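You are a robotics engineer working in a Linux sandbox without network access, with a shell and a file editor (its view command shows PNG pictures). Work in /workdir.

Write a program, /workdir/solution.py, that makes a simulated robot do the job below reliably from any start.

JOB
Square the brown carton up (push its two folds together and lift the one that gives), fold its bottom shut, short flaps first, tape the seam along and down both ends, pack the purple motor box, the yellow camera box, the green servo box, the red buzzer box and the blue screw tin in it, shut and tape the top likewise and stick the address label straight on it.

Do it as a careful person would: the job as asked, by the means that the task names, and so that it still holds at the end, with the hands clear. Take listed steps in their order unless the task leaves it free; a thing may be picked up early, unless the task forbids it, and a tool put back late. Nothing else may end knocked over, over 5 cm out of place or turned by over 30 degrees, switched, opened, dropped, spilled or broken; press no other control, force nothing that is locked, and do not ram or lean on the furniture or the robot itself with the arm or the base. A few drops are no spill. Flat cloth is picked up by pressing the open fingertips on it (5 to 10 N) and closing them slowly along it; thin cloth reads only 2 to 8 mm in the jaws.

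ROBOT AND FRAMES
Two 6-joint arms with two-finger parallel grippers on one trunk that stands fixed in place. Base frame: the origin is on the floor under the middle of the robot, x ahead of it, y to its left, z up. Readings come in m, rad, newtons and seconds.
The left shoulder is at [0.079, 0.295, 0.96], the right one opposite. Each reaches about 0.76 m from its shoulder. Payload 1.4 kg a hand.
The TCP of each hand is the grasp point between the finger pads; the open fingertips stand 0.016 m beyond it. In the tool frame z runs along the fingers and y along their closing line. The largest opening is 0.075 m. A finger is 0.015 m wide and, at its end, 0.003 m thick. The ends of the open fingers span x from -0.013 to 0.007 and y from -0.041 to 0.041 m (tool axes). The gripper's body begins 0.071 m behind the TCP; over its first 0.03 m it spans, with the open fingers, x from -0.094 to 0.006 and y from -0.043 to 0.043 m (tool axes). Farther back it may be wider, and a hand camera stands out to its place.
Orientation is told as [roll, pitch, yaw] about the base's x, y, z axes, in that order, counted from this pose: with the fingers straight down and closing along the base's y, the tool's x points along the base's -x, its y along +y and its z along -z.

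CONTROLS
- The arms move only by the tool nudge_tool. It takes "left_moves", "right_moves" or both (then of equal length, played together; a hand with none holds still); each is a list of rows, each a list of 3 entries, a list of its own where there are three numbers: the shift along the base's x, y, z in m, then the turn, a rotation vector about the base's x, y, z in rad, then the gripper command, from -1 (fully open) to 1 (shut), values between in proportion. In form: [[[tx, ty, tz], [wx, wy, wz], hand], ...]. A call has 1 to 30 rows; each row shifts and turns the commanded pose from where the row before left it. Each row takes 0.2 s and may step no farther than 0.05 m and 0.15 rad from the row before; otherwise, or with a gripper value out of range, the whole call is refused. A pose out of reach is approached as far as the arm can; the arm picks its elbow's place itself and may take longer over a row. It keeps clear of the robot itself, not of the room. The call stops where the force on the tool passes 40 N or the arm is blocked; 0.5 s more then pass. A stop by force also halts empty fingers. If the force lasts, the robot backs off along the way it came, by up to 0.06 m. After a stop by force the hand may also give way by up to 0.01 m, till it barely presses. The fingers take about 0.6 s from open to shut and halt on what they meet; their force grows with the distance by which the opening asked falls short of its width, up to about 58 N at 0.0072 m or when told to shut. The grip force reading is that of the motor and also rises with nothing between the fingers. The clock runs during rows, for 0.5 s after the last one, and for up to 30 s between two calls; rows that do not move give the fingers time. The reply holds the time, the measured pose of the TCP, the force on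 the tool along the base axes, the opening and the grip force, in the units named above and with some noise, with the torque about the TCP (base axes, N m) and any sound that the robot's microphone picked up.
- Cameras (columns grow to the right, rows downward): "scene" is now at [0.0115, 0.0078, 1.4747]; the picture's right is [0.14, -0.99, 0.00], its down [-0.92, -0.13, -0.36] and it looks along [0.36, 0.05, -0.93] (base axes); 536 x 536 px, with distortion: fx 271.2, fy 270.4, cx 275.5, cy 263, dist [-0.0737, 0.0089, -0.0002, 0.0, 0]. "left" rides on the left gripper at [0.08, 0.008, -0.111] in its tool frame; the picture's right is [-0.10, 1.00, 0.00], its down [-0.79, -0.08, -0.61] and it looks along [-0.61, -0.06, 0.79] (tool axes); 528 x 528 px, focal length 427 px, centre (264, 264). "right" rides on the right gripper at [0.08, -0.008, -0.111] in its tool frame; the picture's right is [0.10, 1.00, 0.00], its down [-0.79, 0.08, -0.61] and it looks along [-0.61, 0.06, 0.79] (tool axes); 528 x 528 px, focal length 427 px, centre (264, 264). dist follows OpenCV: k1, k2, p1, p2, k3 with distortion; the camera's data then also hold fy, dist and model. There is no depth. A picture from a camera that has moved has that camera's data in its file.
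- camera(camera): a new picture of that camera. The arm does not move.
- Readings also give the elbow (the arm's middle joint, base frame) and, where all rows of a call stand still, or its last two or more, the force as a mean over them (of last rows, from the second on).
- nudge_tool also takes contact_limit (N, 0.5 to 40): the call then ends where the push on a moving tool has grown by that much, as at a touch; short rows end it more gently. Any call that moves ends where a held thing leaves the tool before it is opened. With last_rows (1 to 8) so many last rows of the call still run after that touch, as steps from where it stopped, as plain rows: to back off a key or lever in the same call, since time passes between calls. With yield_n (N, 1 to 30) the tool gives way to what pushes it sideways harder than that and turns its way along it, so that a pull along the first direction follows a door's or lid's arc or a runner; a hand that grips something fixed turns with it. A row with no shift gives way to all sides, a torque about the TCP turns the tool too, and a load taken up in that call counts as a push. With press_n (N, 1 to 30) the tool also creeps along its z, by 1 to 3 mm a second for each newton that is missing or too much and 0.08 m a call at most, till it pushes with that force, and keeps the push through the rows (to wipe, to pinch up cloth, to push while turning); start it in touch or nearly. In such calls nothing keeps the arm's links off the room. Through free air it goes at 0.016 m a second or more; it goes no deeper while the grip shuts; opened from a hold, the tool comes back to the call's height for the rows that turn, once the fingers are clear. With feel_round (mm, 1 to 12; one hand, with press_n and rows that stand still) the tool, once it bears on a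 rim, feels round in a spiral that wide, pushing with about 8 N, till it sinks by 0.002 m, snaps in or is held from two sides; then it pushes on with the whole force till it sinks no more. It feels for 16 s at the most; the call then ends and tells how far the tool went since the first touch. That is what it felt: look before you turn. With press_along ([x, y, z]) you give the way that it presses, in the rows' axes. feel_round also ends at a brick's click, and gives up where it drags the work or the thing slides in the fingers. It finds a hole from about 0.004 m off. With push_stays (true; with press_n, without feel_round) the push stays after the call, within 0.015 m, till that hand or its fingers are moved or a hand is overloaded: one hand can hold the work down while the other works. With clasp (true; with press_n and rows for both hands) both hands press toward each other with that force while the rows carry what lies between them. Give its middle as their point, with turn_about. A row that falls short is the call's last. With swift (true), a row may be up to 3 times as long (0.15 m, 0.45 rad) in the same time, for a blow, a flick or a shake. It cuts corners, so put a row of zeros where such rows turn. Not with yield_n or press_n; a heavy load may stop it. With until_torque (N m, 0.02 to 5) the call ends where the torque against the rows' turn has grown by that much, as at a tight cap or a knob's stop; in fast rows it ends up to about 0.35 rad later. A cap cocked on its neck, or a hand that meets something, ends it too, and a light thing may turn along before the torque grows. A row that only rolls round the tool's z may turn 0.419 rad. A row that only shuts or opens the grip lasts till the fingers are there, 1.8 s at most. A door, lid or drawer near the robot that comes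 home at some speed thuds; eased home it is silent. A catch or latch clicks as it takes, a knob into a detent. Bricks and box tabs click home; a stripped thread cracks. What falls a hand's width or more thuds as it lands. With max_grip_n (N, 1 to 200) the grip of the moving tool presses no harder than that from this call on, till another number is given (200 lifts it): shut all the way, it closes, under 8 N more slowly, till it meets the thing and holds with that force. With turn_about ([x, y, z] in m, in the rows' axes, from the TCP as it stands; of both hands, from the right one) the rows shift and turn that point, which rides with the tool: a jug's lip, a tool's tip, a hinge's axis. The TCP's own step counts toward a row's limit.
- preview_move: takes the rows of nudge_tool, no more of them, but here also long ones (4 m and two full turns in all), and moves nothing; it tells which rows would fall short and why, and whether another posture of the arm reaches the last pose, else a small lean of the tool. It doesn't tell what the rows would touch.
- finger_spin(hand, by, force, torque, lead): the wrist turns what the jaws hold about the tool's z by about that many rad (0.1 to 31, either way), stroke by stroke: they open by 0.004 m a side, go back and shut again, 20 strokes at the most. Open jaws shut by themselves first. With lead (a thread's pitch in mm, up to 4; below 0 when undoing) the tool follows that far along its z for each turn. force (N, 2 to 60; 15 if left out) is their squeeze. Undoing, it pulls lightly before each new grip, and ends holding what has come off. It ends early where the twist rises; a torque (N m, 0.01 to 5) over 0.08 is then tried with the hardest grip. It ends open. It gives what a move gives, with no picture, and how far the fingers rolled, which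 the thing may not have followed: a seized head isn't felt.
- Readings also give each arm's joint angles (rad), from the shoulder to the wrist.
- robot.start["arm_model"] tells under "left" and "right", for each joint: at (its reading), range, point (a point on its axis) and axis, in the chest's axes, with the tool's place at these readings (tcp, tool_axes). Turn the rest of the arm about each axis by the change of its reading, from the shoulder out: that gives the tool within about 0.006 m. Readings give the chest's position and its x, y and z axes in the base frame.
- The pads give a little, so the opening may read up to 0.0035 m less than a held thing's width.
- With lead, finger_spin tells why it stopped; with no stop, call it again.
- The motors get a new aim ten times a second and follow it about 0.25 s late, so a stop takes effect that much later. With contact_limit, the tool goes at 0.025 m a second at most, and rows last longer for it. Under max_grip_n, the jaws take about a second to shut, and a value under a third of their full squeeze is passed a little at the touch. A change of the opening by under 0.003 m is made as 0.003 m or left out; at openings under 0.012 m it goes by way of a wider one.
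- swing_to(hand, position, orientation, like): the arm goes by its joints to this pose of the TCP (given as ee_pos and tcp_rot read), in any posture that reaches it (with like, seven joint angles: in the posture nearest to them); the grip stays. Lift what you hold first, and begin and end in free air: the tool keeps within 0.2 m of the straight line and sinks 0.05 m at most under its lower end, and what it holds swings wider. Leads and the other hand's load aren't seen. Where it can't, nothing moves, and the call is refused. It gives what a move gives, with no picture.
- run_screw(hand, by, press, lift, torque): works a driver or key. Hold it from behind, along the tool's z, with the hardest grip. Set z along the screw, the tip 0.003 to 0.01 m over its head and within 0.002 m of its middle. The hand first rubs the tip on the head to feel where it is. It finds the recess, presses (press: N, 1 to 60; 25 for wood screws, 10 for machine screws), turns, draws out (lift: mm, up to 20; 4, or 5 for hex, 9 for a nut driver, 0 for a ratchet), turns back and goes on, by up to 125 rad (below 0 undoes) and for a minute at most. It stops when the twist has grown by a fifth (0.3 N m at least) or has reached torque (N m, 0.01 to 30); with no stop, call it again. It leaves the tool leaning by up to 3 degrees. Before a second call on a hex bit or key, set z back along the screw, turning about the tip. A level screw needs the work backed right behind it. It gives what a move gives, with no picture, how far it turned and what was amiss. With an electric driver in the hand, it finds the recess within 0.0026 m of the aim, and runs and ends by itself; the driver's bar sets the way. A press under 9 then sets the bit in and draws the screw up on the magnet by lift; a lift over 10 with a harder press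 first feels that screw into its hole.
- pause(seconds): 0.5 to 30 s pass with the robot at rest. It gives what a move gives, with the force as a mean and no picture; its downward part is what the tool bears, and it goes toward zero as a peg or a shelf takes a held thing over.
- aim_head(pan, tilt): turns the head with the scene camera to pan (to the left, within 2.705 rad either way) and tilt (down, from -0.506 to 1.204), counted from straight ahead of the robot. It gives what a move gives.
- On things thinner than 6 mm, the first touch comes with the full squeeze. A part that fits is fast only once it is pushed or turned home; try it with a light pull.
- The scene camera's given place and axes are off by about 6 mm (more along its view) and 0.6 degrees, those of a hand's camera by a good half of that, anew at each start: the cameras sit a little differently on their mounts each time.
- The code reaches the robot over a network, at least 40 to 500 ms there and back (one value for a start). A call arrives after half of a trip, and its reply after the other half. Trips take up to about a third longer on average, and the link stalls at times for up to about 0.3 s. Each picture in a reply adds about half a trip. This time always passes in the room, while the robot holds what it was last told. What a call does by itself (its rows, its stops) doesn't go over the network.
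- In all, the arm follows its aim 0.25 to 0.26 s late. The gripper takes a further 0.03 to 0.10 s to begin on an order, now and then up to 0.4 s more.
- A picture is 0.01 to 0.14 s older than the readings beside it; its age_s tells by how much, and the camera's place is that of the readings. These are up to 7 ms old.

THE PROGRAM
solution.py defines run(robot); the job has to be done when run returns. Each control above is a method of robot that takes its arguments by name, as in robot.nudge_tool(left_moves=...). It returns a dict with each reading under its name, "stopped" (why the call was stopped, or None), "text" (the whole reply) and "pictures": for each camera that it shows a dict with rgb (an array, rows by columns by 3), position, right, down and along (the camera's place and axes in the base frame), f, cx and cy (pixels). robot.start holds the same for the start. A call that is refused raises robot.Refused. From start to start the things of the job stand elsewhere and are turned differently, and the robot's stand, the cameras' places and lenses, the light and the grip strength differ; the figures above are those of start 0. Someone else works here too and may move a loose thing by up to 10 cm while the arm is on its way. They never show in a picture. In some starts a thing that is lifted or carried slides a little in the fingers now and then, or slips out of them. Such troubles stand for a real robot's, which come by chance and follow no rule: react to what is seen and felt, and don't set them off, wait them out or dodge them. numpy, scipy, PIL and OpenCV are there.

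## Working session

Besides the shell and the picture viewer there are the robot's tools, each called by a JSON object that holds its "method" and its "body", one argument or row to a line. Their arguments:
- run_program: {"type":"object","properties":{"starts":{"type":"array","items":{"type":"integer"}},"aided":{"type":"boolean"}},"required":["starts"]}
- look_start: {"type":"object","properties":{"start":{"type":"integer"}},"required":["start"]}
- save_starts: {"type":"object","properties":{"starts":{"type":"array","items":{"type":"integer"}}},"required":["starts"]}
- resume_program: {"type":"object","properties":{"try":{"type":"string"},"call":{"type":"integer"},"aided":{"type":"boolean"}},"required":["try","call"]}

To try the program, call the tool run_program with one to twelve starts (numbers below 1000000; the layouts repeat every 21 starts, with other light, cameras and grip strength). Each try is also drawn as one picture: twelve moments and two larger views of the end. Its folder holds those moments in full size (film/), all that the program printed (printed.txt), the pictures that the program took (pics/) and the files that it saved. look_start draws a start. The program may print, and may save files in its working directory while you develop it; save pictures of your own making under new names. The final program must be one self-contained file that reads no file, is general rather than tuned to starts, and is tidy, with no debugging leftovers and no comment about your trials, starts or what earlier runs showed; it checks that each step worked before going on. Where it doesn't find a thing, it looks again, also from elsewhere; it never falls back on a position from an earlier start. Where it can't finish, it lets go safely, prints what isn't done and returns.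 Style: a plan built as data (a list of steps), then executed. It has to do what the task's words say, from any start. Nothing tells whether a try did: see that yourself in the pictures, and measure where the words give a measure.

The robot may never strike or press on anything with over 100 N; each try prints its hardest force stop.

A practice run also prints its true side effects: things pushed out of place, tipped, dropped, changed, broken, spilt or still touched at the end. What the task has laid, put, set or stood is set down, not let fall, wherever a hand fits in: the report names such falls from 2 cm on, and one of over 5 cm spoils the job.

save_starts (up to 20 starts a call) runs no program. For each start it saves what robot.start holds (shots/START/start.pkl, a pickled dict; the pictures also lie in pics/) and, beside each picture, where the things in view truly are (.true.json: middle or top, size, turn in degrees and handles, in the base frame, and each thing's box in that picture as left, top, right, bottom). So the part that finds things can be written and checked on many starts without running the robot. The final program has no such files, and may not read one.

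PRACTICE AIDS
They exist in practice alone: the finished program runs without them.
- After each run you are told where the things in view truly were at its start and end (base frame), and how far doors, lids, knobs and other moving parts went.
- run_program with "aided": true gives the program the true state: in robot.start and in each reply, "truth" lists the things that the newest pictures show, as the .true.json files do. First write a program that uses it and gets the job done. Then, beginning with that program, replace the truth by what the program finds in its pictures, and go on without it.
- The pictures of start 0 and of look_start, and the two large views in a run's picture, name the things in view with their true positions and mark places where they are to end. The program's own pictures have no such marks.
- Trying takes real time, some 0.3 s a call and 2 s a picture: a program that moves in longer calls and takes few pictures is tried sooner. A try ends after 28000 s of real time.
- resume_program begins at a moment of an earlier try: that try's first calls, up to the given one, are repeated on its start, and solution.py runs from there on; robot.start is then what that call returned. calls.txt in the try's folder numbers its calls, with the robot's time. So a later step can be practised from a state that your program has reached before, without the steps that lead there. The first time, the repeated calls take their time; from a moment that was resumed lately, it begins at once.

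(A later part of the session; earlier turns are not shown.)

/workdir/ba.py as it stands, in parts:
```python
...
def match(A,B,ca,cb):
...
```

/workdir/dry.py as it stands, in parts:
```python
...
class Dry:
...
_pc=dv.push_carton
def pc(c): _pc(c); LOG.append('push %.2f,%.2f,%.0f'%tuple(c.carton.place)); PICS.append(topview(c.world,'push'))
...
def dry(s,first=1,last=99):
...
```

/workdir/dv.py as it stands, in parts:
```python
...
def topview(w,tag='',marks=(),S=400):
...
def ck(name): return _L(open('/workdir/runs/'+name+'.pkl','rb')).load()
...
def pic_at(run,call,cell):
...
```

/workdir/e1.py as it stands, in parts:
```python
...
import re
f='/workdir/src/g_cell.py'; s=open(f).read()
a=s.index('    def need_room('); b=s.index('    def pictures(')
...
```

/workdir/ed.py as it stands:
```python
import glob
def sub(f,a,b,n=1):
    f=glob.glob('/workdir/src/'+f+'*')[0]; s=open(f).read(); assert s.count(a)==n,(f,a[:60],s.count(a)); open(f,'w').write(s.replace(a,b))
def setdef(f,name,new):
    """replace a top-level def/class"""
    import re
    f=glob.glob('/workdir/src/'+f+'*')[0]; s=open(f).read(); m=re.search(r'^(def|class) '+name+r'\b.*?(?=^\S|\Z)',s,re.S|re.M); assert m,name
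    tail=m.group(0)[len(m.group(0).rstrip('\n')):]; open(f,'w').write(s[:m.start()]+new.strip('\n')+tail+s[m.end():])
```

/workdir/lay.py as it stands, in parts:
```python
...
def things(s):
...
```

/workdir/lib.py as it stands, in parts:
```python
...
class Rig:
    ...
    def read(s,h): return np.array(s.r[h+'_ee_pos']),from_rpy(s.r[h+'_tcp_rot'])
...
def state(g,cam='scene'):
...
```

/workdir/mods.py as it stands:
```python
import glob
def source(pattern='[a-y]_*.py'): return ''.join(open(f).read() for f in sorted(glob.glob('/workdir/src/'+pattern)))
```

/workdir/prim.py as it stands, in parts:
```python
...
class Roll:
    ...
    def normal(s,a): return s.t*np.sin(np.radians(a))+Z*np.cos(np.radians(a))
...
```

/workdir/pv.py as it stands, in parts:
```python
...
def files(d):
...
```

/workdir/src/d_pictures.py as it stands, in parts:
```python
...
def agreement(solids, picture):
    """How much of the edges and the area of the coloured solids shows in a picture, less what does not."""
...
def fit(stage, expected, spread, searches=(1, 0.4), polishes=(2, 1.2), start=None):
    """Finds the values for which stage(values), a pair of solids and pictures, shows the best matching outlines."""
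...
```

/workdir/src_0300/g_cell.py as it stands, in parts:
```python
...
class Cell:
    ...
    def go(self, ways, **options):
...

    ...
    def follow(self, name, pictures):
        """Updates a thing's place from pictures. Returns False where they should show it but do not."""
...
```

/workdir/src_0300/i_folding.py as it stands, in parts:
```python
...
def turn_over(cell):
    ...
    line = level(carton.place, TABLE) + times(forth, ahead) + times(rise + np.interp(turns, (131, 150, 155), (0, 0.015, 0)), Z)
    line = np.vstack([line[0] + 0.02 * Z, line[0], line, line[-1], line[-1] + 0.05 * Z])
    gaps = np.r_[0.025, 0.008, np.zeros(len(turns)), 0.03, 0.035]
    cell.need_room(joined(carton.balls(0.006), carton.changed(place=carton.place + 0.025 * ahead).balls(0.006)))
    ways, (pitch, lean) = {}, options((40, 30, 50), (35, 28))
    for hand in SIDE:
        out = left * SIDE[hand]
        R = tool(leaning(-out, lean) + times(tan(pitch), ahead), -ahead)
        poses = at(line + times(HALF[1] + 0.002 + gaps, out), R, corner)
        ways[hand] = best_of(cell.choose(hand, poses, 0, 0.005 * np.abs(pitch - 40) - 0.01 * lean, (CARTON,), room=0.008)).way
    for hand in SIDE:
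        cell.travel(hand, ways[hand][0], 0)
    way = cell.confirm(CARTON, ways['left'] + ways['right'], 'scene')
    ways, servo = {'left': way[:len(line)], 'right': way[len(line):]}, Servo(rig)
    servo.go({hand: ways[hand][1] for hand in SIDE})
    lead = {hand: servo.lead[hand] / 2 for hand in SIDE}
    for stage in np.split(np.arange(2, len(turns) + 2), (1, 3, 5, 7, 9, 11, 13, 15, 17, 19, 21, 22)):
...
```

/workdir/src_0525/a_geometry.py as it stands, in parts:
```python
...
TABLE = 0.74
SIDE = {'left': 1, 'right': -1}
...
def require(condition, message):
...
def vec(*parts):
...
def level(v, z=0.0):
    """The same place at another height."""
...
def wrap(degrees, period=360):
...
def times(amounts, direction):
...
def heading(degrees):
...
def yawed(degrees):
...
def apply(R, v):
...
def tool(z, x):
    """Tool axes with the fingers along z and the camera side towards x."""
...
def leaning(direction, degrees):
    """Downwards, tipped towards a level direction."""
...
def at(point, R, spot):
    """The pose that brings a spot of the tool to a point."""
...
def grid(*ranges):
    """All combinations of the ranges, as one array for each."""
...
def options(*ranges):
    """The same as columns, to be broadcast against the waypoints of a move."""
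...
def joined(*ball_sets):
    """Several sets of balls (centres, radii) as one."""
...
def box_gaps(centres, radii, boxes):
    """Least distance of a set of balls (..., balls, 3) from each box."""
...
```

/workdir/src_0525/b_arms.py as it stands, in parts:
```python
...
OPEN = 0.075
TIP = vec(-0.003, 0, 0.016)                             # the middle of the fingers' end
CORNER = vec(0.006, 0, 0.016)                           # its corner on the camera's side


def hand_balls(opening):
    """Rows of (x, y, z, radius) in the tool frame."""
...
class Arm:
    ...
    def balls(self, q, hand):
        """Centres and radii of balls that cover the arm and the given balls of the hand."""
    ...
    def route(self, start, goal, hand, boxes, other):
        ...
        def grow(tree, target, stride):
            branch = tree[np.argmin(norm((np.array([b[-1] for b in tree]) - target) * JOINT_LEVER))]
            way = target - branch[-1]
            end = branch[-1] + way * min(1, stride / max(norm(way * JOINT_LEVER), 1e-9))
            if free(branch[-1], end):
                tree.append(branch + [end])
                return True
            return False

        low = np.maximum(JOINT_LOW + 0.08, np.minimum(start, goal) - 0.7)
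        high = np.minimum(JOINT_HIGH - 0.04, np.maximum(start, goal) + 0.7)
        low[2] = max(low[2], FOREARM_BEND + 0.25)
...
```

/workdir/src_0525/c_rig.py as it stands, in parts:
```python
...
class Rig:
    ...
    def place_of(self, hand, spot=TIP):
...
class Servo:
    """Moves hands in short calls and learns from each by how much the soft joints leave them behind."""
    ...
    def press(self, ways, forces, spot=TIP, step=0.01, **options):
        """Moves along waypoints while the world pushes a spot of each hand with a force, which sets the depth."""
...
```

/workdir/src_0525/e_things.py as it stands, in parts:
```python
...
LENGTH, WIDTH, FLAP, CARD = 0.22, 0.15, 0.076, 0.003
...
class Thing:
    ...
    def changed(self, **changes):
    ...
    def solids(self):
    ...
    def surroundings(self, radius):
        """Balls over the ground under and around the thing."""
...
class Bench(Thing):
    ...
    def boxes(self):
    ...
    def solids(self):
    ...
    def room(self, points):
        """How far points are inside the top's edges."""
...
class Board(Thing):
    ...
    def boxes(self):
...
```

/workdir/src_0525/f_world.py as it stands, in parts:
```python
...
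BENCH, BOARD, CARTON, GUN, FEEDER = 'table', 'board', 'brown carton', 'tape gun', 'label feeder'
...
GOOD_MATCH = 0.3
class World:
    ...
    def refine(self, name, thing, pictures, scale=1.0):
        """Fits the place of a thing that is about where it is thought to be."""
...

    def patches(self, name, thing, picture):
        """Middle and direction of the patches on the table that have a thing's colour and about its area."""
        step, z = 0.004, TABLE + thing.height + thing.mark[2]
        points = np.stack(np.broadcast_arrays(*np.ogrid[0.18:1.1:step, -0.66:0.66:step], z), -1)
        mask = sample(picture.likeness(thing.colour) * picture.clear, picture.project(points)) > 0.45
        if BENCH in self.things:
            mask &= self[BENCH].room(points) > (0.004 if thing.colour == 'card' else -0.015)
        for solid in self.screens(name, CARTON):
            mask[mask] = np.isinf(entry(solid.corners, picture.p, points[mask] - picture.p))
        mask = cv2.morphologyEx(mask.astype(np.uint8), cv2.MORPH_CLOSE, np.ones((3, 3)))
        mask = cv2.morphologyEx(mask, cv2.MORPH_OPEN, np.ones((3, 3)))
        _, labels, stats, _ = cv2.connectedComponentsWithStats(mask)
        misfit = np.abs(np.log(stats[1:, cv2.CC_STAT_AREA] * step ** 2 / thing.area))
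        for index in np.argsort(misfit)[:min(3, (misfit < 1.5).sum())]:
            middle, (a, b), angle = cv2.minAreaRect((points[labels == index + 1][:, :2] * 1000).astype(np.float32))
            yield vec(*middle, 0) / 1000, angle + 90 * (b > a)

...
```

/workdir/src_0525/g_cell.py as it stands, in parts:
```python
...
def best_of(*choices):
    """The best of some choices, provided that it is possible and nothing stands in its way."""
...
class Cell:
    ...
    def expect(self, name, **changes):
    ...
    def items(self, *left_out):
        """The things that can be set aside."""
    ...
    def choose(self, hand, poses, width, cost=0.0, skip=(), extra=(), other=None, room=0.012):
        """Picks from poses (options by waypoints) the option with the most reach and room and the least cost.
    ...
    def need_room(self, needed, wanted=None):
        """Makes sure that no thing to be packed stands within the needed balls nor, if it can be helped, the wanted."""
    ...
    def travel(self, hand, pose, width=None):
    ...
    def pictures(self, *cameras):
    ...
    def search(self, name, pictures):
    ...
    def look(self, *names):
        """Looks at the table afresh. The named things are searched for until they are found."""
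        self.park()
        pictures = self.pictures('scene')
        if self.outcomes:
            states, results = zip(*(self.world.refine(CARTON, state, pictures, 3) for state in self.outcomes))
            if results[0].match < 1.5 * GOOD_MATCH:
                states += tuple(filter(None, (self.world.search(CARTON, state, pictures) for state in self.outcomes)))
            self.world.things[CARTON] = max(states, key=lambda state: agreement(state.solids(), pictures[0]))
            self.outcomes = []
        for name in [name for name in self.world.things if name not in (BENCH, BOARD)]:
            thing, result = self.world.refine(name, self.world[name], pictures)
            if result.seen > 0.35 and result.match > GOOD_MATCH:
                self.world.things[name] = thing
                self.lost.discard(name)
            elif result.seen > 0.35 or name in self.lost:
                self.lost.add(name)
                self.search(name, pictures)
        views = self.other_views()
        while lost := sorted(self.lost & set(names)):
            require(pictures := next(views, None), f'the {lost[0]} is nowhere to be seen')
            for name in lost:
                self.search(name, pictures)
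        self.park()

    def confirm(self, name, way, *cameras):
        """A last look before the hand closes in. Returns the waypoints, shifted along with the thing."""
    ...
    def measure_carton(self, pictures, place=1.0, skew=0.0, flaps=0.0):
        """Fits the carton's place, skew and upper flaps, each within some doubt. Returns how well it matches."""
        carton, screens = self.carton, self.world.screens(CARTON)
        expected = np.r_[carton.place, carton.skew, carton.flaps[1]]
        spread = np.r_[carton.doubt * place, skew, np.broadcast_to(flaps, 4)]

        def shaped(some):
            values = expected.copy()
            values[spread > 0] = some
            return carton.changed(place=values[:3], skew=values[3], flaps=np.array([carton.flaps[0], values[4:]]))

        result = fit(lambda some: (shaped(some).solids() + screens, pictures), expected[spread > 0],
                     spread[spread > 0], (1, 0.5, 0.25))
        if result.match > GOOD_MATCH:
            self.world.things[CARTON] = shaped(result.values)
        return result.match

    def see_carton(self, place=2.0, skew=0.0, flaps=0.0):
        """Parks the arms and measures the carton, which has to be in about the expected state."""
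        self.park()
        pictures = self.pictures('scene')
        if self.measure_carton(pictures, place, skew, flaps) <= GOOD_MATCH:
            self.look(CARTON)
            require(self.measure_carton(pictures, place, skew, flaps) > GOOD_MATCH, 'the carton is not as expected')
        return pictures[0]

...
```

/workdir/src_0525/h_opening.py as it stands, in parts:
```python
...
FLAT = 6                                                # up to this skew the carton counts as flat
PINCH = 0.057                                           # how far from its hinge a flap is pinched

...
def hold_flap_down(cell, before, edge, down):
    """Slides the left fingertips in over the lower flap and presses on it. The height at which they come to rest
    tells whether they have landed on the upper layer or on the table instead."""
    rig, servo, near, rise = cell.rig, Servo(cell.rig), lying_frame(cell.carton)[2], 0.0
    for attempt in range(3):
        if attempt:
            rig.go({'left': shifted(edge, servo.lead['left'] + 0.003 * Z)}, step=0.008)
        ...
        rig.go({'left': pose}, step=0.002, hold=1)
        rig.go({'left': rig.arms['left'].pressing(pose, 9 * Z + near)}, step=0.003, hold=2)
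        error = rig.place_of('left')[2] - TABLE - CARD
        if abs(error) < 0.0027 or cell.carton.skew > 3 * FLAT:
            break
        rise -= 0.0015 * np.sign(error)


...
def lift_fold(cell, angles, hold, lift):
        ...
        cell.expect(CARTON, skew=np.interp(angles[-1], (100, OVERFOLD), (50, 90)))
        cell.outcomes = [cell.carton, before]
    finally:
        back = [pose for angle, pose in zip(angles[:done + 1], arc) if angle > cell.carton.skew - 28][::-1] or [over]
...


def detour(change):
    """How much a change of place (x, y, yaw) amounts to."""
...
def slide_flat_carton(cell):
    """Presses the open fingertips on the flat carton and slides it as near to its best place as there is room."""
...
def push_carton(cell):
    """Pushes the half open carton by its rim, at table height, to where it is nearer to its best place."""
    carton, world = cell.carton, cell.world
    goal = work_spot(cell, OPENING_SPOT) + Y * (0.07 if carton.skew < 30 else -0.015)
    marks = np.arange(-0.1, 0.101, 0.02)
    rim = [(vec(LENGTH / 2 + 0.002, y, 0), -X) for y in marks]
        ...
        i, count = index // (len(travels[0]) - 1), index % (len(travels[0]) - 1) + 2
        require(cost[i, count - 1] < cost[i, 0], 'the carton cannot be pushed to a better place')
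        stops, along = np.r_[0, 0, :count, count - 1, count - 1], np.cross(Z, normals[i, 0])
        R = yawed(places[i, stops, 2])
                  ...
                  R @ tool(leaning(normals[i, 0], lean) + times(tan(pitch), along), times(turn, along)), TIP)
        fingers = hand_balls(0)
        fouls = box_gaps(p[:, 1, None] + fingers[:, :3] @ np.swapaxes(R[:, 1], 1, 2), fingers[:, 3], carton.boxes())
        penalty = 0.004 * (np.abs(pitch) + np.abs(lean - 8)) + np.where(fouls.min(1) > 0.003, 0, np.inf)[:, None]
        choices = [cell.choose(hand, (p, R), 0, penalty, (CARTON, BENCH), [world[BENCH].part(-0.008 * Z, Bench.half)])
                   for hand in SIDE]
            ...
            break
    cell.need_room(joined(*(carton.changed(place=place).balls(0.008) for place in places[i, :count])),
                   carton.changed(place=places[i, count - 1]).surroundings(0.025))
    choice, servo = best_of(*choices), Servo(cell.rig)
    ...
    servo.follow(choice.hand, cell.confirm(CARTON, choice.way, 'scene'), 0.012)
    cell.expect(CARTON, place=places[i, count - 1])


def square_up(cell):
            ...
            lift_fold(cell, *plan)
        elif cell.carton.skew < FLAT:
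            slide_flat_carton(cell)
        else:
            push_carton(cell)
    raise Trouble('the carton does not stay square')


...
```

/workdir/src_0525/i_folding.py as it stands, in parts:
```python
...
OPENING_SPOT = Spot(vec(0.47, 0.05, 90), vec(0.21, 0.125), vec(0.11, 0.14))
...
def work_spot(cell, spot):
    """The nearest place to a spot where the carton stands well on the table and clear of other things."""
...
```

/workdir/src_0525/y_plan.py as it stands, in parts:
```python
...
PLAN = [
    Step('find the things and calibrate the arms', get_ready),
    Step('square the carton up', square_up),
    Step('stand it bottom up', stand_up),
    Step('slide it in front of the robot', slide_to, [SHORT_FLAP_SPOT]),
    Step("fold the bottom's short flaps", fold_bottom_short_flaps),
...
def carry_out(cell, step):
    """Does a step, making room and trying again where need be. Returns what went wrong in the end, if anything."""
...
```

```bash
cd /workdir; cat dry.py; grep -B2 -A3 "slide_flat" runs/094_start13/log.txt | cut -c1-150 | head -60; grep "see" runs/094_start13/printed.txt | head -8
```

```text
"""kinematic dry run of the PLAN on the modelled layouts"""
from dv import *
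import sys,traceback
V=False
class Dry:
    def __init__(s):
        s.start=pickle.load(open('/workdir/shots/0/start.pkl','rb')); s.r=dict(s.start); s.r['right_ft_force']=[0,0,0]; s.A={h:Arm(h) for h in SIDE}; s.t=0
        s.P={h:(np.array(s.r[h+'_ee_pos']),Rotation.from_euler('xyz',s.r[h+'_tcp_rot']).as_matrix()@DOWN) for h in SIDE}; s.low=9
    def rep(s,**k):
        for h,(p,R) in s.P.items(): s.r[h+'_ee_pos']=p; s.r[h+'_tcp_rot']=Rotation.from_matrix(R@DOWN).as_euler('xyz'); s.r[h+'_joint angles']=np.insert(s.A[h].joints(p,R),2,0)
        return {**s.r,'stopped':None,'heard':'rip',**k}
    def nudge_tool(s,left_moves=None,right_moves=None,contact_limit=None,**k):
        if contact_limit: return s.rep(stopped='touch')
        s.t+=0.2*len(left_moves or right_moves)+0.7
        for h,M in(('left',left_moves),('right',right_moves)):
            for d,w,gr in M or []:
                assert norm(d)<=0.05 and norm(w)<=0.15,('row',d,w); p,R=s.P[h]; s.P[h]=p+d,spin(w)@R; m=s.A[h].reach(s.P[h])
                if m<-0.02 : s.low=min(s.low,m)
                if m<-5: raise Trouble('DRY out of reach '+h)
                s.r[h+'_opening']=(1-gr)/2*OPEN if gr<1 else s.shut(h)
        return s.rep()
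    def shut(s,h):
        p=s.P[h][0]; c=s.cell
        if h in c.held: return c.held[h].width
        for n in [n for n in c.world.things if n in SIZES]:
            if norm(c.world[n].pose()[0]-p)<0.025: return c.world[n].size[0]
        if h=='right' and(c.grip or GUN in c.world.things and norm(c.world[GUN].pose()[0]-p)<0.08): return HANDLE
        return 0.003
    def pause(s,seconds): s.t+=seconds; return s.rep()
    def aim_head(s,**k): return s.rep()
Cell.pictures=lambda s,*c:[None]
def _look(s,*n):
    s.park()
    if s.outcomes: s.world.things[CARTON]=s.outcomes[0]; s.outcomes=[]
    if NOISE:
        for k,t in s.world.things.items():
            if k not in(BENCH,BOARD): t.place=t.place+RNG.normal(0,1,3)*(0.0007,0.0007,0.4)
Cell.look=_look; NOISE=int(os.environ.get('NOISE',0)); RNG=np.random.default_rng(NOISE)
_ex=Cell.expect
def ex(s,n,**k):
    if NOISE and 'place' in k: k['place']=k['place']+RNG.normal(0,1,3)*(0.005,0.005,2)
    _ex(s,n,**k)
Cell.expect=ex
Cell.confirm=lambda s,n,w,*c:w
Cell.measure_carton=lambda s,*a,**k:1
Cell.see_flap_pair=lambda s:(s.park(),s.carton.flaps[1,s.flap_pair()])[1]
import dv
dv.measure_grip=lambda *a:None; dv.layers_gape=lambda *a:True
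Roller.felt=lambda s,n:0
TAPED=[0]
Carton.tape_shares=lambda s,p:[TAPED[0]]*2
def _after(name,v):
    f=getattr(dv,name)
    def g(*a): f(*a); TAPED[0]=v
    setattr(dv,name,g)
_after('run_tape',1); _after('swing_over',0)
World.refine=lambda s,n,t,p,k=1:(t,Fit(0,1,1))
_rg=Roller.go
def rg(s,*a,**k): m=s.middle; a=list(a); a[4:5]=[min(x,0.01) for x in a[4:5]]; _rg(s,*a,**k); s.middle=m
Roller.go=rg
_in=[False]
def _inc(c,n,p): return n not in c.world.things
dv.in_carton=_inc
_sa=dv.set_aside
def sa(c,n,k=None): p=c.world[n].place; r=_sa(c,n,k); LOG.append(f"{'aside' if r else 'STUCK'} {n.split()[0]} {norm((c.world[n].place-p)[:2]):.2f}"); return r
dv.set_aside=sa
_pc=dv.push_carton
def pc(c): _pc(c); LOG.append('push %.2f,%.2f,%.0f'%tuple(c.carton.place)); PICS.append(topview(c.world,'push'))
dv.push_carton=pc; PICS=[]
_sf=dv.slide_flat_carton
def sf(c): _sf(c); LOG.append('slide %.2f,%.2f,%.0f'%tuple(c.carton.place)); PICS.append(topview(c.world,'slide'))
dv.slide_flat_carton=sf
_ch=Cell.choose
def ch(s,hand,poses,width,cost=0.0,skip=(),extra=(),other=None,room=0.012):
    global WHY
    r=_ch(s,hand,poses,width,cost,skip,extra,other,room)
    if not r.way:
        arm=s.rig.arms[hand]; p,R=poses[0],np.broadcast_to(poses[1],poses[0].shape+(3,)); q=arm.joints(p,R); M=arm.margin(q); m=M.min(1); ok=m>0.03; i=m.argmax()
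        WHY=f'{hand} m{m.max():.2f}@{M[i].argmin()}/{M.shape[1]} q{q[i,M[i].argmin()].round(2)} n{ok.sum()}/{len(ok)}'
        if ok.any():
            names=['plate','trunk']+[n for n,t in s.world.things.items() if n not in tuple(skip)+tuple(SIZES) for b in t.boxes()]+['neigh']+['extra']*len(extra)+['arm']
            G=arm.gaps(q[ok],hand_balls(s.rig.width[hand] if width is None else width),s.world.boxes(*skip,*SIZES)+list(extra),other); i=G.min((1,2)).argmax(); w,k=np.unravel_index(G[i].argmin(),G[i].shape); WHY+=f' gap {G[i].min():.3f} {names[k]}@{w}'
    return r
Cell.choose=ch
_bo=dv.best_of
def bo(*C):
    b=max(C,key=lambda c:c.score); f=sys._getframe(1).f_code.co_name
    if not b.way: raise Trouble('no pose in '+f+' '+WHY)
    b=_bo(*C); m=Arm(b.hand).reach((np.array([w[0] for w in b.way]),np.array([w[1] for w in b.way]))).min()
    if m<0.1 or V: LOG.append(f'{f}:{b.hand[0]} m{m:.2f}'+(f' s{b.score:.2f}' if V else ''))
    return b
dv.best_of=bo
class Stop(Exception): pass
def _raise(c): raise Stop()
def dry(s,first=1,last=99):
    global LOG
    TAPED[0]=0; r=Dry(); c=Cell(r); r.cell=c; c.world=layout(s); c.padding=0; ims=[]; out=[]; t0=time.time()
    for i,st in enumerate(PLAN):
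        if i<first or i>last: continue
        LOG=[]; r.low=9; _in[0]=False; why=None
        try: why=carry_out(c,st)
        except Stop as e:
            why='@'+'/'.join(f.name+':'+str(f.lineno) for f in traceback.extract_tb(e.__context__.__traceback__)[1:5])
        if LOG or why or r.low<0: out.append(f"[{i}] "+', '.join(LOG)+(f' LOW {r.low:.2f}' if r.low<0 else '')+(' FAIL '+why if why else ''))
        if i in(1,5,8,11,22) or why: ims.append(topview(c.world,f'{s}:{i}'))
        if why: break
    print(s,f'{r.t:.0f}s/{time.time()-t0:.0f}s',' '.join(out),flush=True); return ims,c
if __name__=='__main__':
    dv.print=lambda *a:LOG.append('<'+str(a[0]).split(': ',1)[-1]+'>'); dv.let_go_safely=_raise; A=[int(a) for a in sys.argv[1:]] or range(21); V=len(A)==1; ims=[]
    for s in A: I=dry(s,1,int(os.environ.get('LAST',99)))[0]; ims+=PICS*V+I if V else I[-1:]
    sheet(ims,4)
109 212 18 park:1292/travel:1270 lF[ 0 -1 -2] o56.7 340.9,421.7,295.5  
110 0 scene square_up:1677/look:1341   
111 216 16 slide_flat_carton:1615/travel:1270 lF[-7  4  0] o74.7 495.3,68.1,48.4  
112 0 scene slide_flat_carton:1616/confirm:1363   
113 218 3 slide_flat_carton:1617/follow:539 lF[-2  1  1] o74.7 495.2,68.3,18.4  
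114 219 1 slide_flat_carton:1617/follow:539 lF[-8  3  6] o74.5 496.1,69.1,10.5  
115 220 2 slide_flat_carton:1619/press:543 lF[-7  3 15] o74.4 496.5,69.9,8.8  
116 221 5 slide_flat_carton:1619/press:543 lF[-6  7 16] o74.3 501.2,71.1,9.2  
117 223 5 slide_flat_carton:1619/press:543 lF[-2  7 15] o74.4 508.4,57.6,8.9  
118 224 5 slide_flat_carton:1619/press:543 lF[ 7  3 17] o74.8 501.8,48.2,9.1  
119 226 5 slide_flat_carton:1619/press:543 lF[ 1  5 17] o74.7 492.5,41.0,9.4  
120 227 5 slide_flat_carton:1619/press:543 lF[ 7  1 18] o74.6 481.5,35.4,9.7  
121 229 5 slide_flat_carton:1619/press:543 lF[ 6  0 19] o74.5 462.2,34.3,9.1  
122 230 1 slide_flat_carton:1619/press:543 lF[ 4 -3 18] o74.6 461.2,36.1,8.5  
123 232 6 square_up:1685/slide_flat_carton:1621 lF[-7  5  1] o74.7 461.7,42.2,48.6  
124 236 17 park:1292/travel:1270 lF[4 1 2] o74.7 341.8,420.7,296.7  
125 0 scene g:2784/see_carton:1405   
126 241 18 slide_flat_carton:1615/travel:1270 lF[0 0 2] o74.7 463.5,31.1,48.2  
127 0 scene slide_flat_carton:1616/confirm:1363   
128 242 3 slide_flat_carton:1617/follow:539 lF[-1  1  2] o74.7 460.8,32.3,18.5  
129 243 1 slide_flat_carton:1617/follow:539 lF[-4  1  6] o74.6 462.1,32.7,10.7  
130 244 2 slide_flat_carton:1619/press:543 lF[ 2 -4 16] o74.5 462.2,32.5,9.1  
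131 245 4 slide_flat_carton:1619/press:543 lF[ 0 -2 15] o74.5 460.0,36.2,9.2  
132 247 4 slide_flat_carton:1619/press:543 lF[-9  6 13] o74.4 460.4,38.4,9.6  
133 248 4 slide_flat_carton:1619/press:543 lF[-6  5 12] o74.5 471.3,34.7,9.0  
134 249 4 slide_flat_carton:1619/press:543 lF[ 4  2 13] o74.6 471.8,40.7,9.4  
135 251 4 slide_flat_carton:1619/press:543 lF[ 4  2 12] o74.6 473.8,41.3,9.1  
136 252 4 slide_flat_carton:1619/press:543 lF[ 2  2 12] o74.7 474.6,40.1,8.9  
137 253 1 slide_flat_carton:1619/press:543 lF[ 7  0 12] o74.6 473.9,38.5,9.2  
138 254 6 square_up:1685/slide_flat_carton:1621 lF[ 2 -2 -2] o74.7 464.9,39.4,42.9  
139 259 21 park:1292/travel:1270 lF[4 1 2] o74.7 341.4,422.7,296.4  
140 0 scene g:2784/see_carton:1405   
141 264 17 slide_flat_carton:1615/travel:1270 lF[-3  2  0] o74.7 462.8,12.2,47.5  
142 0 scene slide_flat_carton:1616/confirm:1363   
143 266 3 slide_flat_carton:1617/follow:539 lF[0 1 3] o74.7 464.0,12.3,17.7  
144 266 1 slide_flat_carton:1617/follow:539 lF[-7  5  9] o74.5 464.8,12.6,10.4  
145 267 2 slide_flat_carton:1619/press:543 lF[-6  3 15] o74.4 465.0,13.7,9.0  
146 269 4 slide_flat_carton:1619/press:543 lF[-7  4 15] o74.3 469.1,18.1,9.0  
147 270 4 slide_flat_carton:1619/press:543 lF[-6  5 15] o74.4 474.6,22.1,8.7  
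148 271 4 slide_flat_carton:1619/press:543 lF[-6  3 13] o74.7 480.0,25.4,8.4  
149 273 4 slide_flat_carton:1619/press:543 lF[-6  0 13] o74.5 478.1,29.3,8.7  
150 274 4 slide_flat_carton:1619/press:543 lF[-8 -2 15] o74.3 475.7,34.6,9.0  
151 275 4 slide_flat_carton:1619/press:543 lF[-7 -3 14] o74.2 476.5,44.8,9.5  
152 276 1 slide_flat_carton:1619/press:543 lF[ 1 -6 17] o74.2 477.6,47.4,9.5  
153 278 6 square_up:1685/slide_flat_carton:1621 lF[ 1  1 -2] o74.7 479.6,48.4,42.5  
154 282 18 park:1292/travel:1270 lF[3 0 2] o74.7 338.6,419.2,294.7  
155 0 scene g:2784/see_carton:1405   
156 288 17 slide_flat_carton:1615/travel:1270 lF[ 3 -1  0] o74.7 483.8,22.9,47.0  
157 0 scene slide_flat_carton:1616/confirm:1363   
158 289 3 slide_flat_carton:1617/follow:539 lF[-1  1  1] o74.7 484.1,22.9,16.8  
159 290 1 slide_flat_carton:1617/follow:539 lF[-1 -1  8] o74.6 485.5,23.3,10.5  
160 291 2 slide_flat_carton:1619/press:543 lF[ 0 -2 16] o74.4 485.5,24.2,8.9  
161 292 3 slide_flat_carton:1619/press:543 lF[-6  3 16] o74.4 486.3,25.7,8.8  
162 293 3 slide_flat_carton:1619/press:543 lF[-6  6 17] o74.3 488.7,27.3,8.9  
163 294 3 slide_flat_carton:1619/press:543 lF[-4  6 16] o74.4 491.1,25.1,8.8  
164 296 3 slide_flat_carton:1619/press:543 lF[ 2  2 16] o74.5 488.7,19.9,9.3  
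165 297 3 slide_flat_carton:1619/press:543 lF[ 0  1 18] o74.5 485.7,16.8,9.4  
166 298 3 slide_flat_carton:1619/press:543 lF[ 5 -3 18] o74.3 481.8,15.0,10.6  
167 299 1 slide_flat_carton:1619/press:543 lF[ 4 -3 19] o74.2 482.8,17.7,10.8  
168 300 6 square_up:1685/slide_flat_carton:1621 lF[-8  5  0] o74.7 481.4,21.9,47.0  
   see 46 mine 0.454,0.064,178 sk2 fl[0 0 0 0] | true [0.447, 0.064] 179 
   see 110 mine 0.454,0.064,178 sk2 fl[0 0 0 0] | true [0.447, 0.064] 179 
   see 125 mine 0.420,0.055,159 sk3 fl[0 0 0 0] | true [0.414, 0.055] 159 
   see 140 mine 0.426,0.023,155 sk3 fl[0 0 0 0] | true [0.42, 0.023] 155 
   see 155 mine 0.436,0.067,134 sk2 fl[0 0 0 0] | true [0.429, 0.066] 134 
   see 170 mine 0.436,0.069,130 sk2 fl[0 0 0 0] | true [0.43, 0.069] 130 
   see 185 mine 0.437,0.071,126 sk3 fl[0 0 0 0] | true [0.431, 0.07] 127 LW2
   see 200 mine 0.456,0.094,115 sk2 fl[0 0 0 0] | true [0.449, 0.093] 115 LW2
```

```bash
cd /workdir; cat > t.py <<'E'
from ed import *
sub('h',"""9 * Z + near)}, step=0.003, hold=2)
        error = rig.place_of('left')[2] - TABLE - CARD
        if abs(error) < 0.0027 or cell.carton.skew > 3 * FLAT:
            break
        rise -= 0.0015 * np.sign(error)""","""9 * Z + 1.5 * near)}, step=0.003, hold=2)
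        error = rig.place_of('left')[2] - (TABLE + CARD - PAD_GIVE)
        if abs(error) < 0.0025 or cell.carton.skew > 3 * FLAT:
            break
        rise = -0.0015 if error > 0 else rise + 0.0005""")
sub('h',"""PINCH = 0.057 ""","""PAD_GIVE = 0.0017                                       # how much lower a fingertip reads when it presses
PINCH = 0.057 """)
sub('h',"""        cell.outcomes = [cell.carton, before]
    finally:""","""        cell.outcomes = [cell.carton] + [before.changed(skew=skew) for skew in (2, 22, 38, 56, 74)]
    finally:""")
setdef('h','slide_flat_carton','''
def opening_place(cell):
    """The best place for the next lift: the more the carton is open, the farther it reaches over to the left."""
    return work_spot(cell, OPENING_SPOT) + Y * (0.07 if cell.carton.skew < 30 else -0.015)


def fouling(carton, poses, width):
    """The cost of hand poses: infinite where the hand would meet the parts of the carton that are off the table."""
    (p, R), fingers = poses, hand_balls(width)
    gaps = box_gaps(p[:, None] + fingers[:, :3] @ np.swapaxes(R, 1, 2), fingers[:, 3], carton.boxes()[3:])
    return np.where(gaps.min(1) > 0.003, 0, np.inf)[:, None]


def slide_carton(cell):
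    """Presses the open fingertips on the flat carton, or on the lower flap of the half open one, and slides it as
    near to its best place as there is room."""
    carton, rig, goal, flat = cell.carton, cell.rig, opening_place(cell), cell.carton.skew < FLAT
    fixed = cell.world.boxes(CARTON, BENCH, *cell.items())
    least = np.minimum(box_gaps(*carton.balls(0.005), fixed) - 0.002, 0.005)
    shifts = grid(np.arange(-0.06, 0.061, 0.02), np.arange(-0.1, 0.101, 0.02), range(-40, 41, 10)).T
    x, facing, pitch = options(np.arange(-0.13 if flat else -0.06, 0.01, 0.03), range(0, 360, 30), (0, 15, 30))
    spot = times(x, X) + (vec(0, 0, 0.007) if flat else vec(0, 0.11, 0.004))
    for shift in shifts[np.argsort(detour(shifts))]:
        require(detour(shift) < detour(carton.place - goal) - 0.015, 'the carton cannot be slid to a better place')
        course = np.linspace(carton.place, carton.place + wrap(goal + shift - carton.place), 7)
        sweep = joined(*(carton.changed(place=place).balls(0.005) for place in course))
        rim = carton.changed(place=course[-1] + 0.04 * level(heading(course[-1, 2]))).balls(0.005)
        if (box_gaps(*joined(sweep, rim), fixed) > least).all():
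            places, back = course[np.r_[0, 0, :7, 6]], np.r_[0.045, 0.009, np.zeros(7), 0.045]
            A = yawed(places[:, 2])
            R = A @ tool(leaning(heading(facing), pitch), -heading(facing) * (1 if flat else -1))
            points = level(places, TABLE) + apply(A, spot)
            p, R = at(points - times(back, R[..., 2]), R, CORNER if flat else TIP)
            cost = 0.004 * pitch + np.abs(x + 0.07) + (0 if flat else fouling(carton, (p[:, 2], R[:, 2]), OPEN))
            cost += np.where(cell.world[BENCH].room(points).min(1) > 0.015, 0, np.inf)[:, None]
            choices = [cell.choose(hand, (p, R), OPEN, cost, (CARTON, BENCH)) for hand in SIDE]
            if any(choice.way for choice in choices):
                break
    cell.need_room(sweep, carton.changed(place=course[-1]).surroundings(0.015))
    choice, servo = best_of(*choices), Servo(rig, 0.03)
    cell.travel(choice.hand, choice.way[0], OPEN)
    _, close, *along, away_pose = cell.confirm(CARTON, choice.way, 'scene')
    servo.follow(choice.hand, [close, along[0]])
    for pose in along + along[-1:]:
        servo.press({choice.hand: [pose]}, {choice.hand: 8 * Z}, CORNER, turn=0.06)
    cell.expect(CARTON, place=course[-1])
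    rig.go({choice.hand: away_pose}, step=0.01)
''')
sub('h','''to where it is nearer to its best place."""
    carton, world = cell.carton, cell.world
    goal = work_spot(cell, OPENING_SPOT) + Y * (0.07 if carton.skew < 30 else -0.015)
''','''to where it is nearer to its best place. Returns
    whether there was a way to."""
    carton, world, goal = cell.carton, cell.world, opening_place(cell)
''')
sub('h',"""        require(cost[i, count - 1] < cost[i, 0], 'the carton cannot be pushed to a better place')
""","""        if cost[i, count - 1] > cost[i, 0] - 0.003:
            return False
""")
sub('h',"""        fingers = hand_balls(0)
        fouls = box_gaps(p[:, 1, None] + fingers[:, :3] @ np.swapaxes(R[:, 1], 1, 2), fingers[:, 3], carton.boxes())
        penalty = 0.004 * (np.abs(pitch) + np.abs(lean - 8)) + np.where(fouls.min(1) > 0.003, 0, np.inf)[:, None]
""","""        penalty = 0.004 * (np.abs(pitch) + np.abs(lean - 8)) + fouling(carton, (p[:, 1], R[:, 1]), 0)
""")
sub('h',"""            break
    cell.need_room(joined(*(carton.changed(place=place).balls(0.008)""","""            break
    else:
        return False
    cell.need_room(joined(*(carton.changed(place=place).balls(0.008)""")
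sub('h',"""    cell.expect(CARTON, place=places[i, count - 1])
""","""    cell.expect(CARTON, place=places[i, count - 1])
    return True
""")
sub('h',"""        elif cell.carton.skew < FLAT:
            slide_flat_carton(cell)
        else:
            push_carton(cell)""","""        elif cell.carton.skew < FLAT or not push_carton(cell):
            slide_carton(cell)""")
# joint fit of place and shape
sub('f','''    def patches(self''','''    def reshape(self, carton, pictures, place, skew, flaps=0.0):
        """Fits the carton's place, skew and upper flaps, each within some doubt."""
        screens = self.screens(CARTON)
        expected = np.r_[carton.place, carton.skew, carton.flaps[1]]
        spread = np.r_[carton.doubt * place, skew, np.broadcast_to(flaps, 4)]

        def shaped(some):
            values = expected.copy()
            values[spread > 0] = some
            return carton.changed(place=values[:3], skew=values[3], flaps=np.array([carton.flaps[0], values[4:]]))

        result = fit(lambda some: (shaped(some).solids() + screens, pictures), expected[spread > 0],
                     spread[spread > 0], (1, 0.5, 0.25))
        return shaped(result.values), result

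    def likeliest(self, states, pictures):
        """The one of some states of the carton that fits the pictures best, each fitted or else searched for."""
        fits = [self.reshape(state, pictures, 2.5, 1 if state.skew < 5 else 6) for state in states]
        if max(result.match for _, result in fits) < 1.4 * GOOD_MATCH:
            found = [self.search(CARTON, state, pictures) for state in states]
            fits += [self.reshape(state, pictures, 1, 1 if state.skew < 5 else 6) for state in found if state]
        return max((state for state, _ in fits), key=lambda state: agreement(state.solids(), pictures[0]))

    def patches(self''')
s=open('src/g_cell.py').read()
a=s.index("        if self.outcomes:\n"); b=s.index("        for name in [name for name in self.world.things if name not in (BENCH, BOARD)]:")
s=s[:a]+"""        if self.outcomes or self.carton.lying:
            self.world.things[CARTON], self.outcomes = self.world.likeliest(self.outcomes or [self.carton], pictures), []
"""+s[b:]
a=s.index('''        """Fits the carton's place, skew and upper flaps'''); b=s.index("    def see_carton")
s=s[:a]+'''        """Takes over the carton's place and shape from pictures, if they fit. Returns how well they do."""
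        carton, result = self.world.reshape(self.carton, pictures, place, skew, flaps)
        if result.match > GOOD_MATCH:
            self.world.things[CARTON] = carton
        return result.match

'''+s[b:]
open('src/g_cell.py','w').write(s)
s=open('dry.py').read().replace('slide_flat_carton','slide_carton').replace("def pc(c): _pc(c); LOG.append('push %.2f,%.2f,%.0f'%tuple(c.carton.place)); PICS.append(topview(c.world,'push'))","def pc(c):\n    if os.environ.get('NOPUSH') or not _pc(c): return False\n    LOG.append('push %.2f,%.2f,%.0f'%tuple(c.carton.place)); PICS.append(topview(c.world,'push')); return True")
open('dry.py','w').write(s)
E
python t.py; cat > t55.py <<'E'
from dry import *
import dry
cell,n,T=ck('096_start54/fail')
r=Dry(); c=Cell(r); r.cell=c; c.world=cell.world; c.padding=0; dry.LOG=[]; dry.V=True
dv.print=lambda *a:dry.LOG.append('<'+str(a[0]).split(': ',1)[-1]+'>'); dv.let_go_safely=dry._raise
t=time.time()
try: print(carry_out(c,PLAN[1]),carry_out(c,PLAN[2]))
except Stop: pass
print(dry.LOG,time.time()-t)
E
python t55.py; grep -n "outcomes" src/*.py
```

```text
None None
['aside yellow 0.02', 'slide_carton:r m0.07 s-0.09', 'slide 0.47,-0.02,80', 'plan_opening:l m0.85 s0.19', 'plan_opening:r m0.73 s0.58', 'tip_over:l m0.34 s0.10'] 16.148532390594482
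src/g_cell.py:40:        self.outcomes = []                              # states that the carton may be in, the likeliest first
src/g_cell.py:187:        if self.outcomes or self.carton.lying:
src/g_cell.py:188:            self.world.things[CARTON], self.outcomes = self.world.likeliest(self.outcomes or [self.carton], pictures), []
src/h_opening.py:119:        cell.outcomes = [cell.carton] + [before.changed(skew=skew) for skew in (2, 22, 38, 56, 74)]
src/h_opening.py:283:    cell.outcomes = [standing, carton]
```

```bash
cd /workdir; cat > t.py <<'E'
from ed import *
sub('h',"""    spot = times(x, X) + (vec(0, 0, 0.007) if flat else vec(0, 0.11, 0.004))
""","""    spot, corner = (vec(0, 0, 0.007), CORNER) if flat else (vec(0, 0.111, 0.004), HEEL)
""")
sub('h',"apply(A, spot)\n","apply(A, spot + times(x, X))\n")
sub('h',"R, CORNER if flat else TIP)","R, corner)")
sub('h',"-heading(facing) * (1 if flat else -1))","-heading(facing) * np.sign(corner[0]))")
sub('h',"{choice.hand: 8 * Z}, CORNER, turn","{choice.hand: 8 * Z}, corner, turn")
sub('b',"""CORNER = vec(0.006, 0, 0.016)                           # its corner on the camera's side
""","""CORNER = vec(0.006, 0, 0.016)                           # its corner on the camera's side
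HEEL = vec(-0.011, 0, 0.016)                            # its other corner
""")
E
python t.py; python t55.py; cat > t56.py <<'E'
from dv import *
import glob,re
rng=np.random.default_rng(0)
for d in sorted(glob.glob('runs/09[4-6]_*')):
    F=pv.files('/workdir/'+d); seen=set()
    for l in open(d+'/printed.txt'):
        m=re.match(r'\s+see (\d+) .*true \[(.*), (.*)\] (-?\d+) ?(.*)',l)
        if not m or m[1] in seen or 'LW' not in m[5]: continue
        seen.add(m[1]); n=int(m[1]); sk=re.search(r'LW(\d+)',m[5]); sk=int(sk[1])
        if sk<5 or rng.random()<0.4 and '54' not in d: continue
        cell,_,T=ck(d[5:]+f'/c{n}'); call=max(c for c in F if c<=n)
        if 'scene' not in F[call]: continue
        pic=pic_at(d[5:],call,cell); true=vec(float(m[2]),float(m[3]),float(m[4]))
        base=cell.carton.changed(place=true+rng.normal(0,1,3)*(0.008,0.008,4),lying=True)
        t=time.time(); c=cell.world.likeliest([base.changed(skew=s) for s in (90 if sk>60 else 50,2,22,38,56,74)],[pic]); t1=time.time()-t
        c2=cell.world.likeliest([base.changed(skew=sk+8)],[pic])
        print(d[5:],n,'true sk',sk,'|',*[f"{(c.place[0]-true[0])*1000:.0f},{(c.place[1]-true[1])*1000:.0f},{wrap(c.place[2]-true[2]):.0f} sk{c.skew-sk:.0f} m{cell.world.refine(CARTON,c,[pic])[1].match:.2f} |" for c in (c,c2)],f'{t1:.1f}s',flush=True)
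E
python t56.py
```

```text
None None
['aside yellow 0.02', 'slide_carton:r m0.05 s-0.11', 'slide 0.47,-0.02,80', 'plan_opening:l m0.85 s0.19', 'plan_opening:r m0.73 s0.58', 'tip_over:l m0.34 s0.10'] 17.030707597732544
094_start11 83 true sk 78 | -5,-0,0 sk0 m0.68 | -5,-0,0 sk0 m0.68 | 0.9s
094_start11 107 true sk 92 | -2,-4,-0 sk2 m0.54 | -2,-5,-0 sk3 m0.53 | 1.0s
094_start13 229 true sk 45 | 7,0,-1 sk1 m0.66 | 7,0,-1 sk1 m0.66 | 1.2s
094_start13 245 true sk 45 | 7,1,-1 sk1 m0.66 | 7,1,-1 sk1 m0.66 | 1.0s
094_start14 74 true sk 40 | 10,0,0 sk0 m0.53 | 10,0,0 sk0 m0.53 | 1.1s
094_start14 139 true sk 35 | 9,-0,0 sk-0 m0.57 | 8,-0,0 sk0 m0.57 | 1.2s
094_start14 166 true sk 92 | 9,2,0 sk-0 m0.46 | 15,-15,0 sk7 m0.39 | 1.2s
095_start21 131 true sk 48 | 2,2,-0 sk1 m0.54 | 1,2,-0 sk1 m0.53 | 1.2s
095_start21 141 true sk 47 | 2,2,-0 sk1 m0.55 | 1,1,-0 sk1 m0.55 | 1.0s
095_start21 173 true sk 47 | 2,2,-0 sk1 m0.56 | 1,1,-0 sk1 m0.55 | 1.2s
095_start21 189 true sk 45 | 2,2,0 sk0 m0.60 | 2,2,0 sk1 m0.61 | 1.1s
095_start33 105 true sk 39 | -2,-2,0 sk-0 m0.59 | -3,-2,0 sk0 m0.58 | 1.0s
095_start33 151 true sk 41 | -2,-2,-0 sk-0 m0.57 | -2,-2,-0 sk-0 m0.57 | 1.3s
095_start33 167 true sk 41 | -2,-2,-0 sk-0 m0.57 | -2,-2,-0 sk0 m0.57 | 1.1s
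095_start33 180 true sk 36 | -3,-2,0 sk-0 m0.65 | -3,-2,0 sk0 m0.64 | 1.2s
095_start40 176 true sk 92 | 4,3,0 sk-0 m0.53 | 4,3,-0 sk0 m0.53 | 1.0s
096_start23 122 true sk 49 | -4,2,-0 sk0 m0.51 | -4,2,-0 sk0 m0.51 | 1.1s
096_start23 168 true sk 93 | -4,5,0 sk-1 m0.45 | -4,4,0 sk-1 m0.45 | 1.1s
096_start29 90 true sk 50 | 5,-0,0 sk1 m0.65 | 4,-0,0 sk1 m0.65 | 1.1s
096_start29 106 true sk 50 | 5,-0,0 sk1 m0.66 | 5,-1,0 sk1 m0.66 | 1.1s
096_start29 149 true sk 92 | 5,-2,-0 sk1 m0.51 | 5,-2,-0 sk1 m0.51 | 1.1s
096_start46 108 true sk 51 | -2,-1,-0 sk1 m0.60 | -2,-0,-0 sk1 m0.60 | 1.1s
096_start46 140 true sk 51 | -2,-0,-0 sk0 m0.60 | -2,-0,-0 sk1 m0.60 | 1.1s
096_start46 157 true sk 44 | -3,0,-0 sk0 m0.67 | -3,0,-0 sk0 m0.66 | 1.1s
096_start46 184 true sk 92 | -3,1,-0 sk0 m0.53 | -3,0,-0 sk1 m0.53 | 1.1s
096_start54 180 true sk 40 | -0,-1,-0 sk1 m0.56 | -1,-2,-0 sk2 m0.56 | 1.0s
096_start54 212 true sk 37 | 0,-1,-0 sk1 m0.54 | 0,-1,-0 sk1 m0.54 | 1.0s
```

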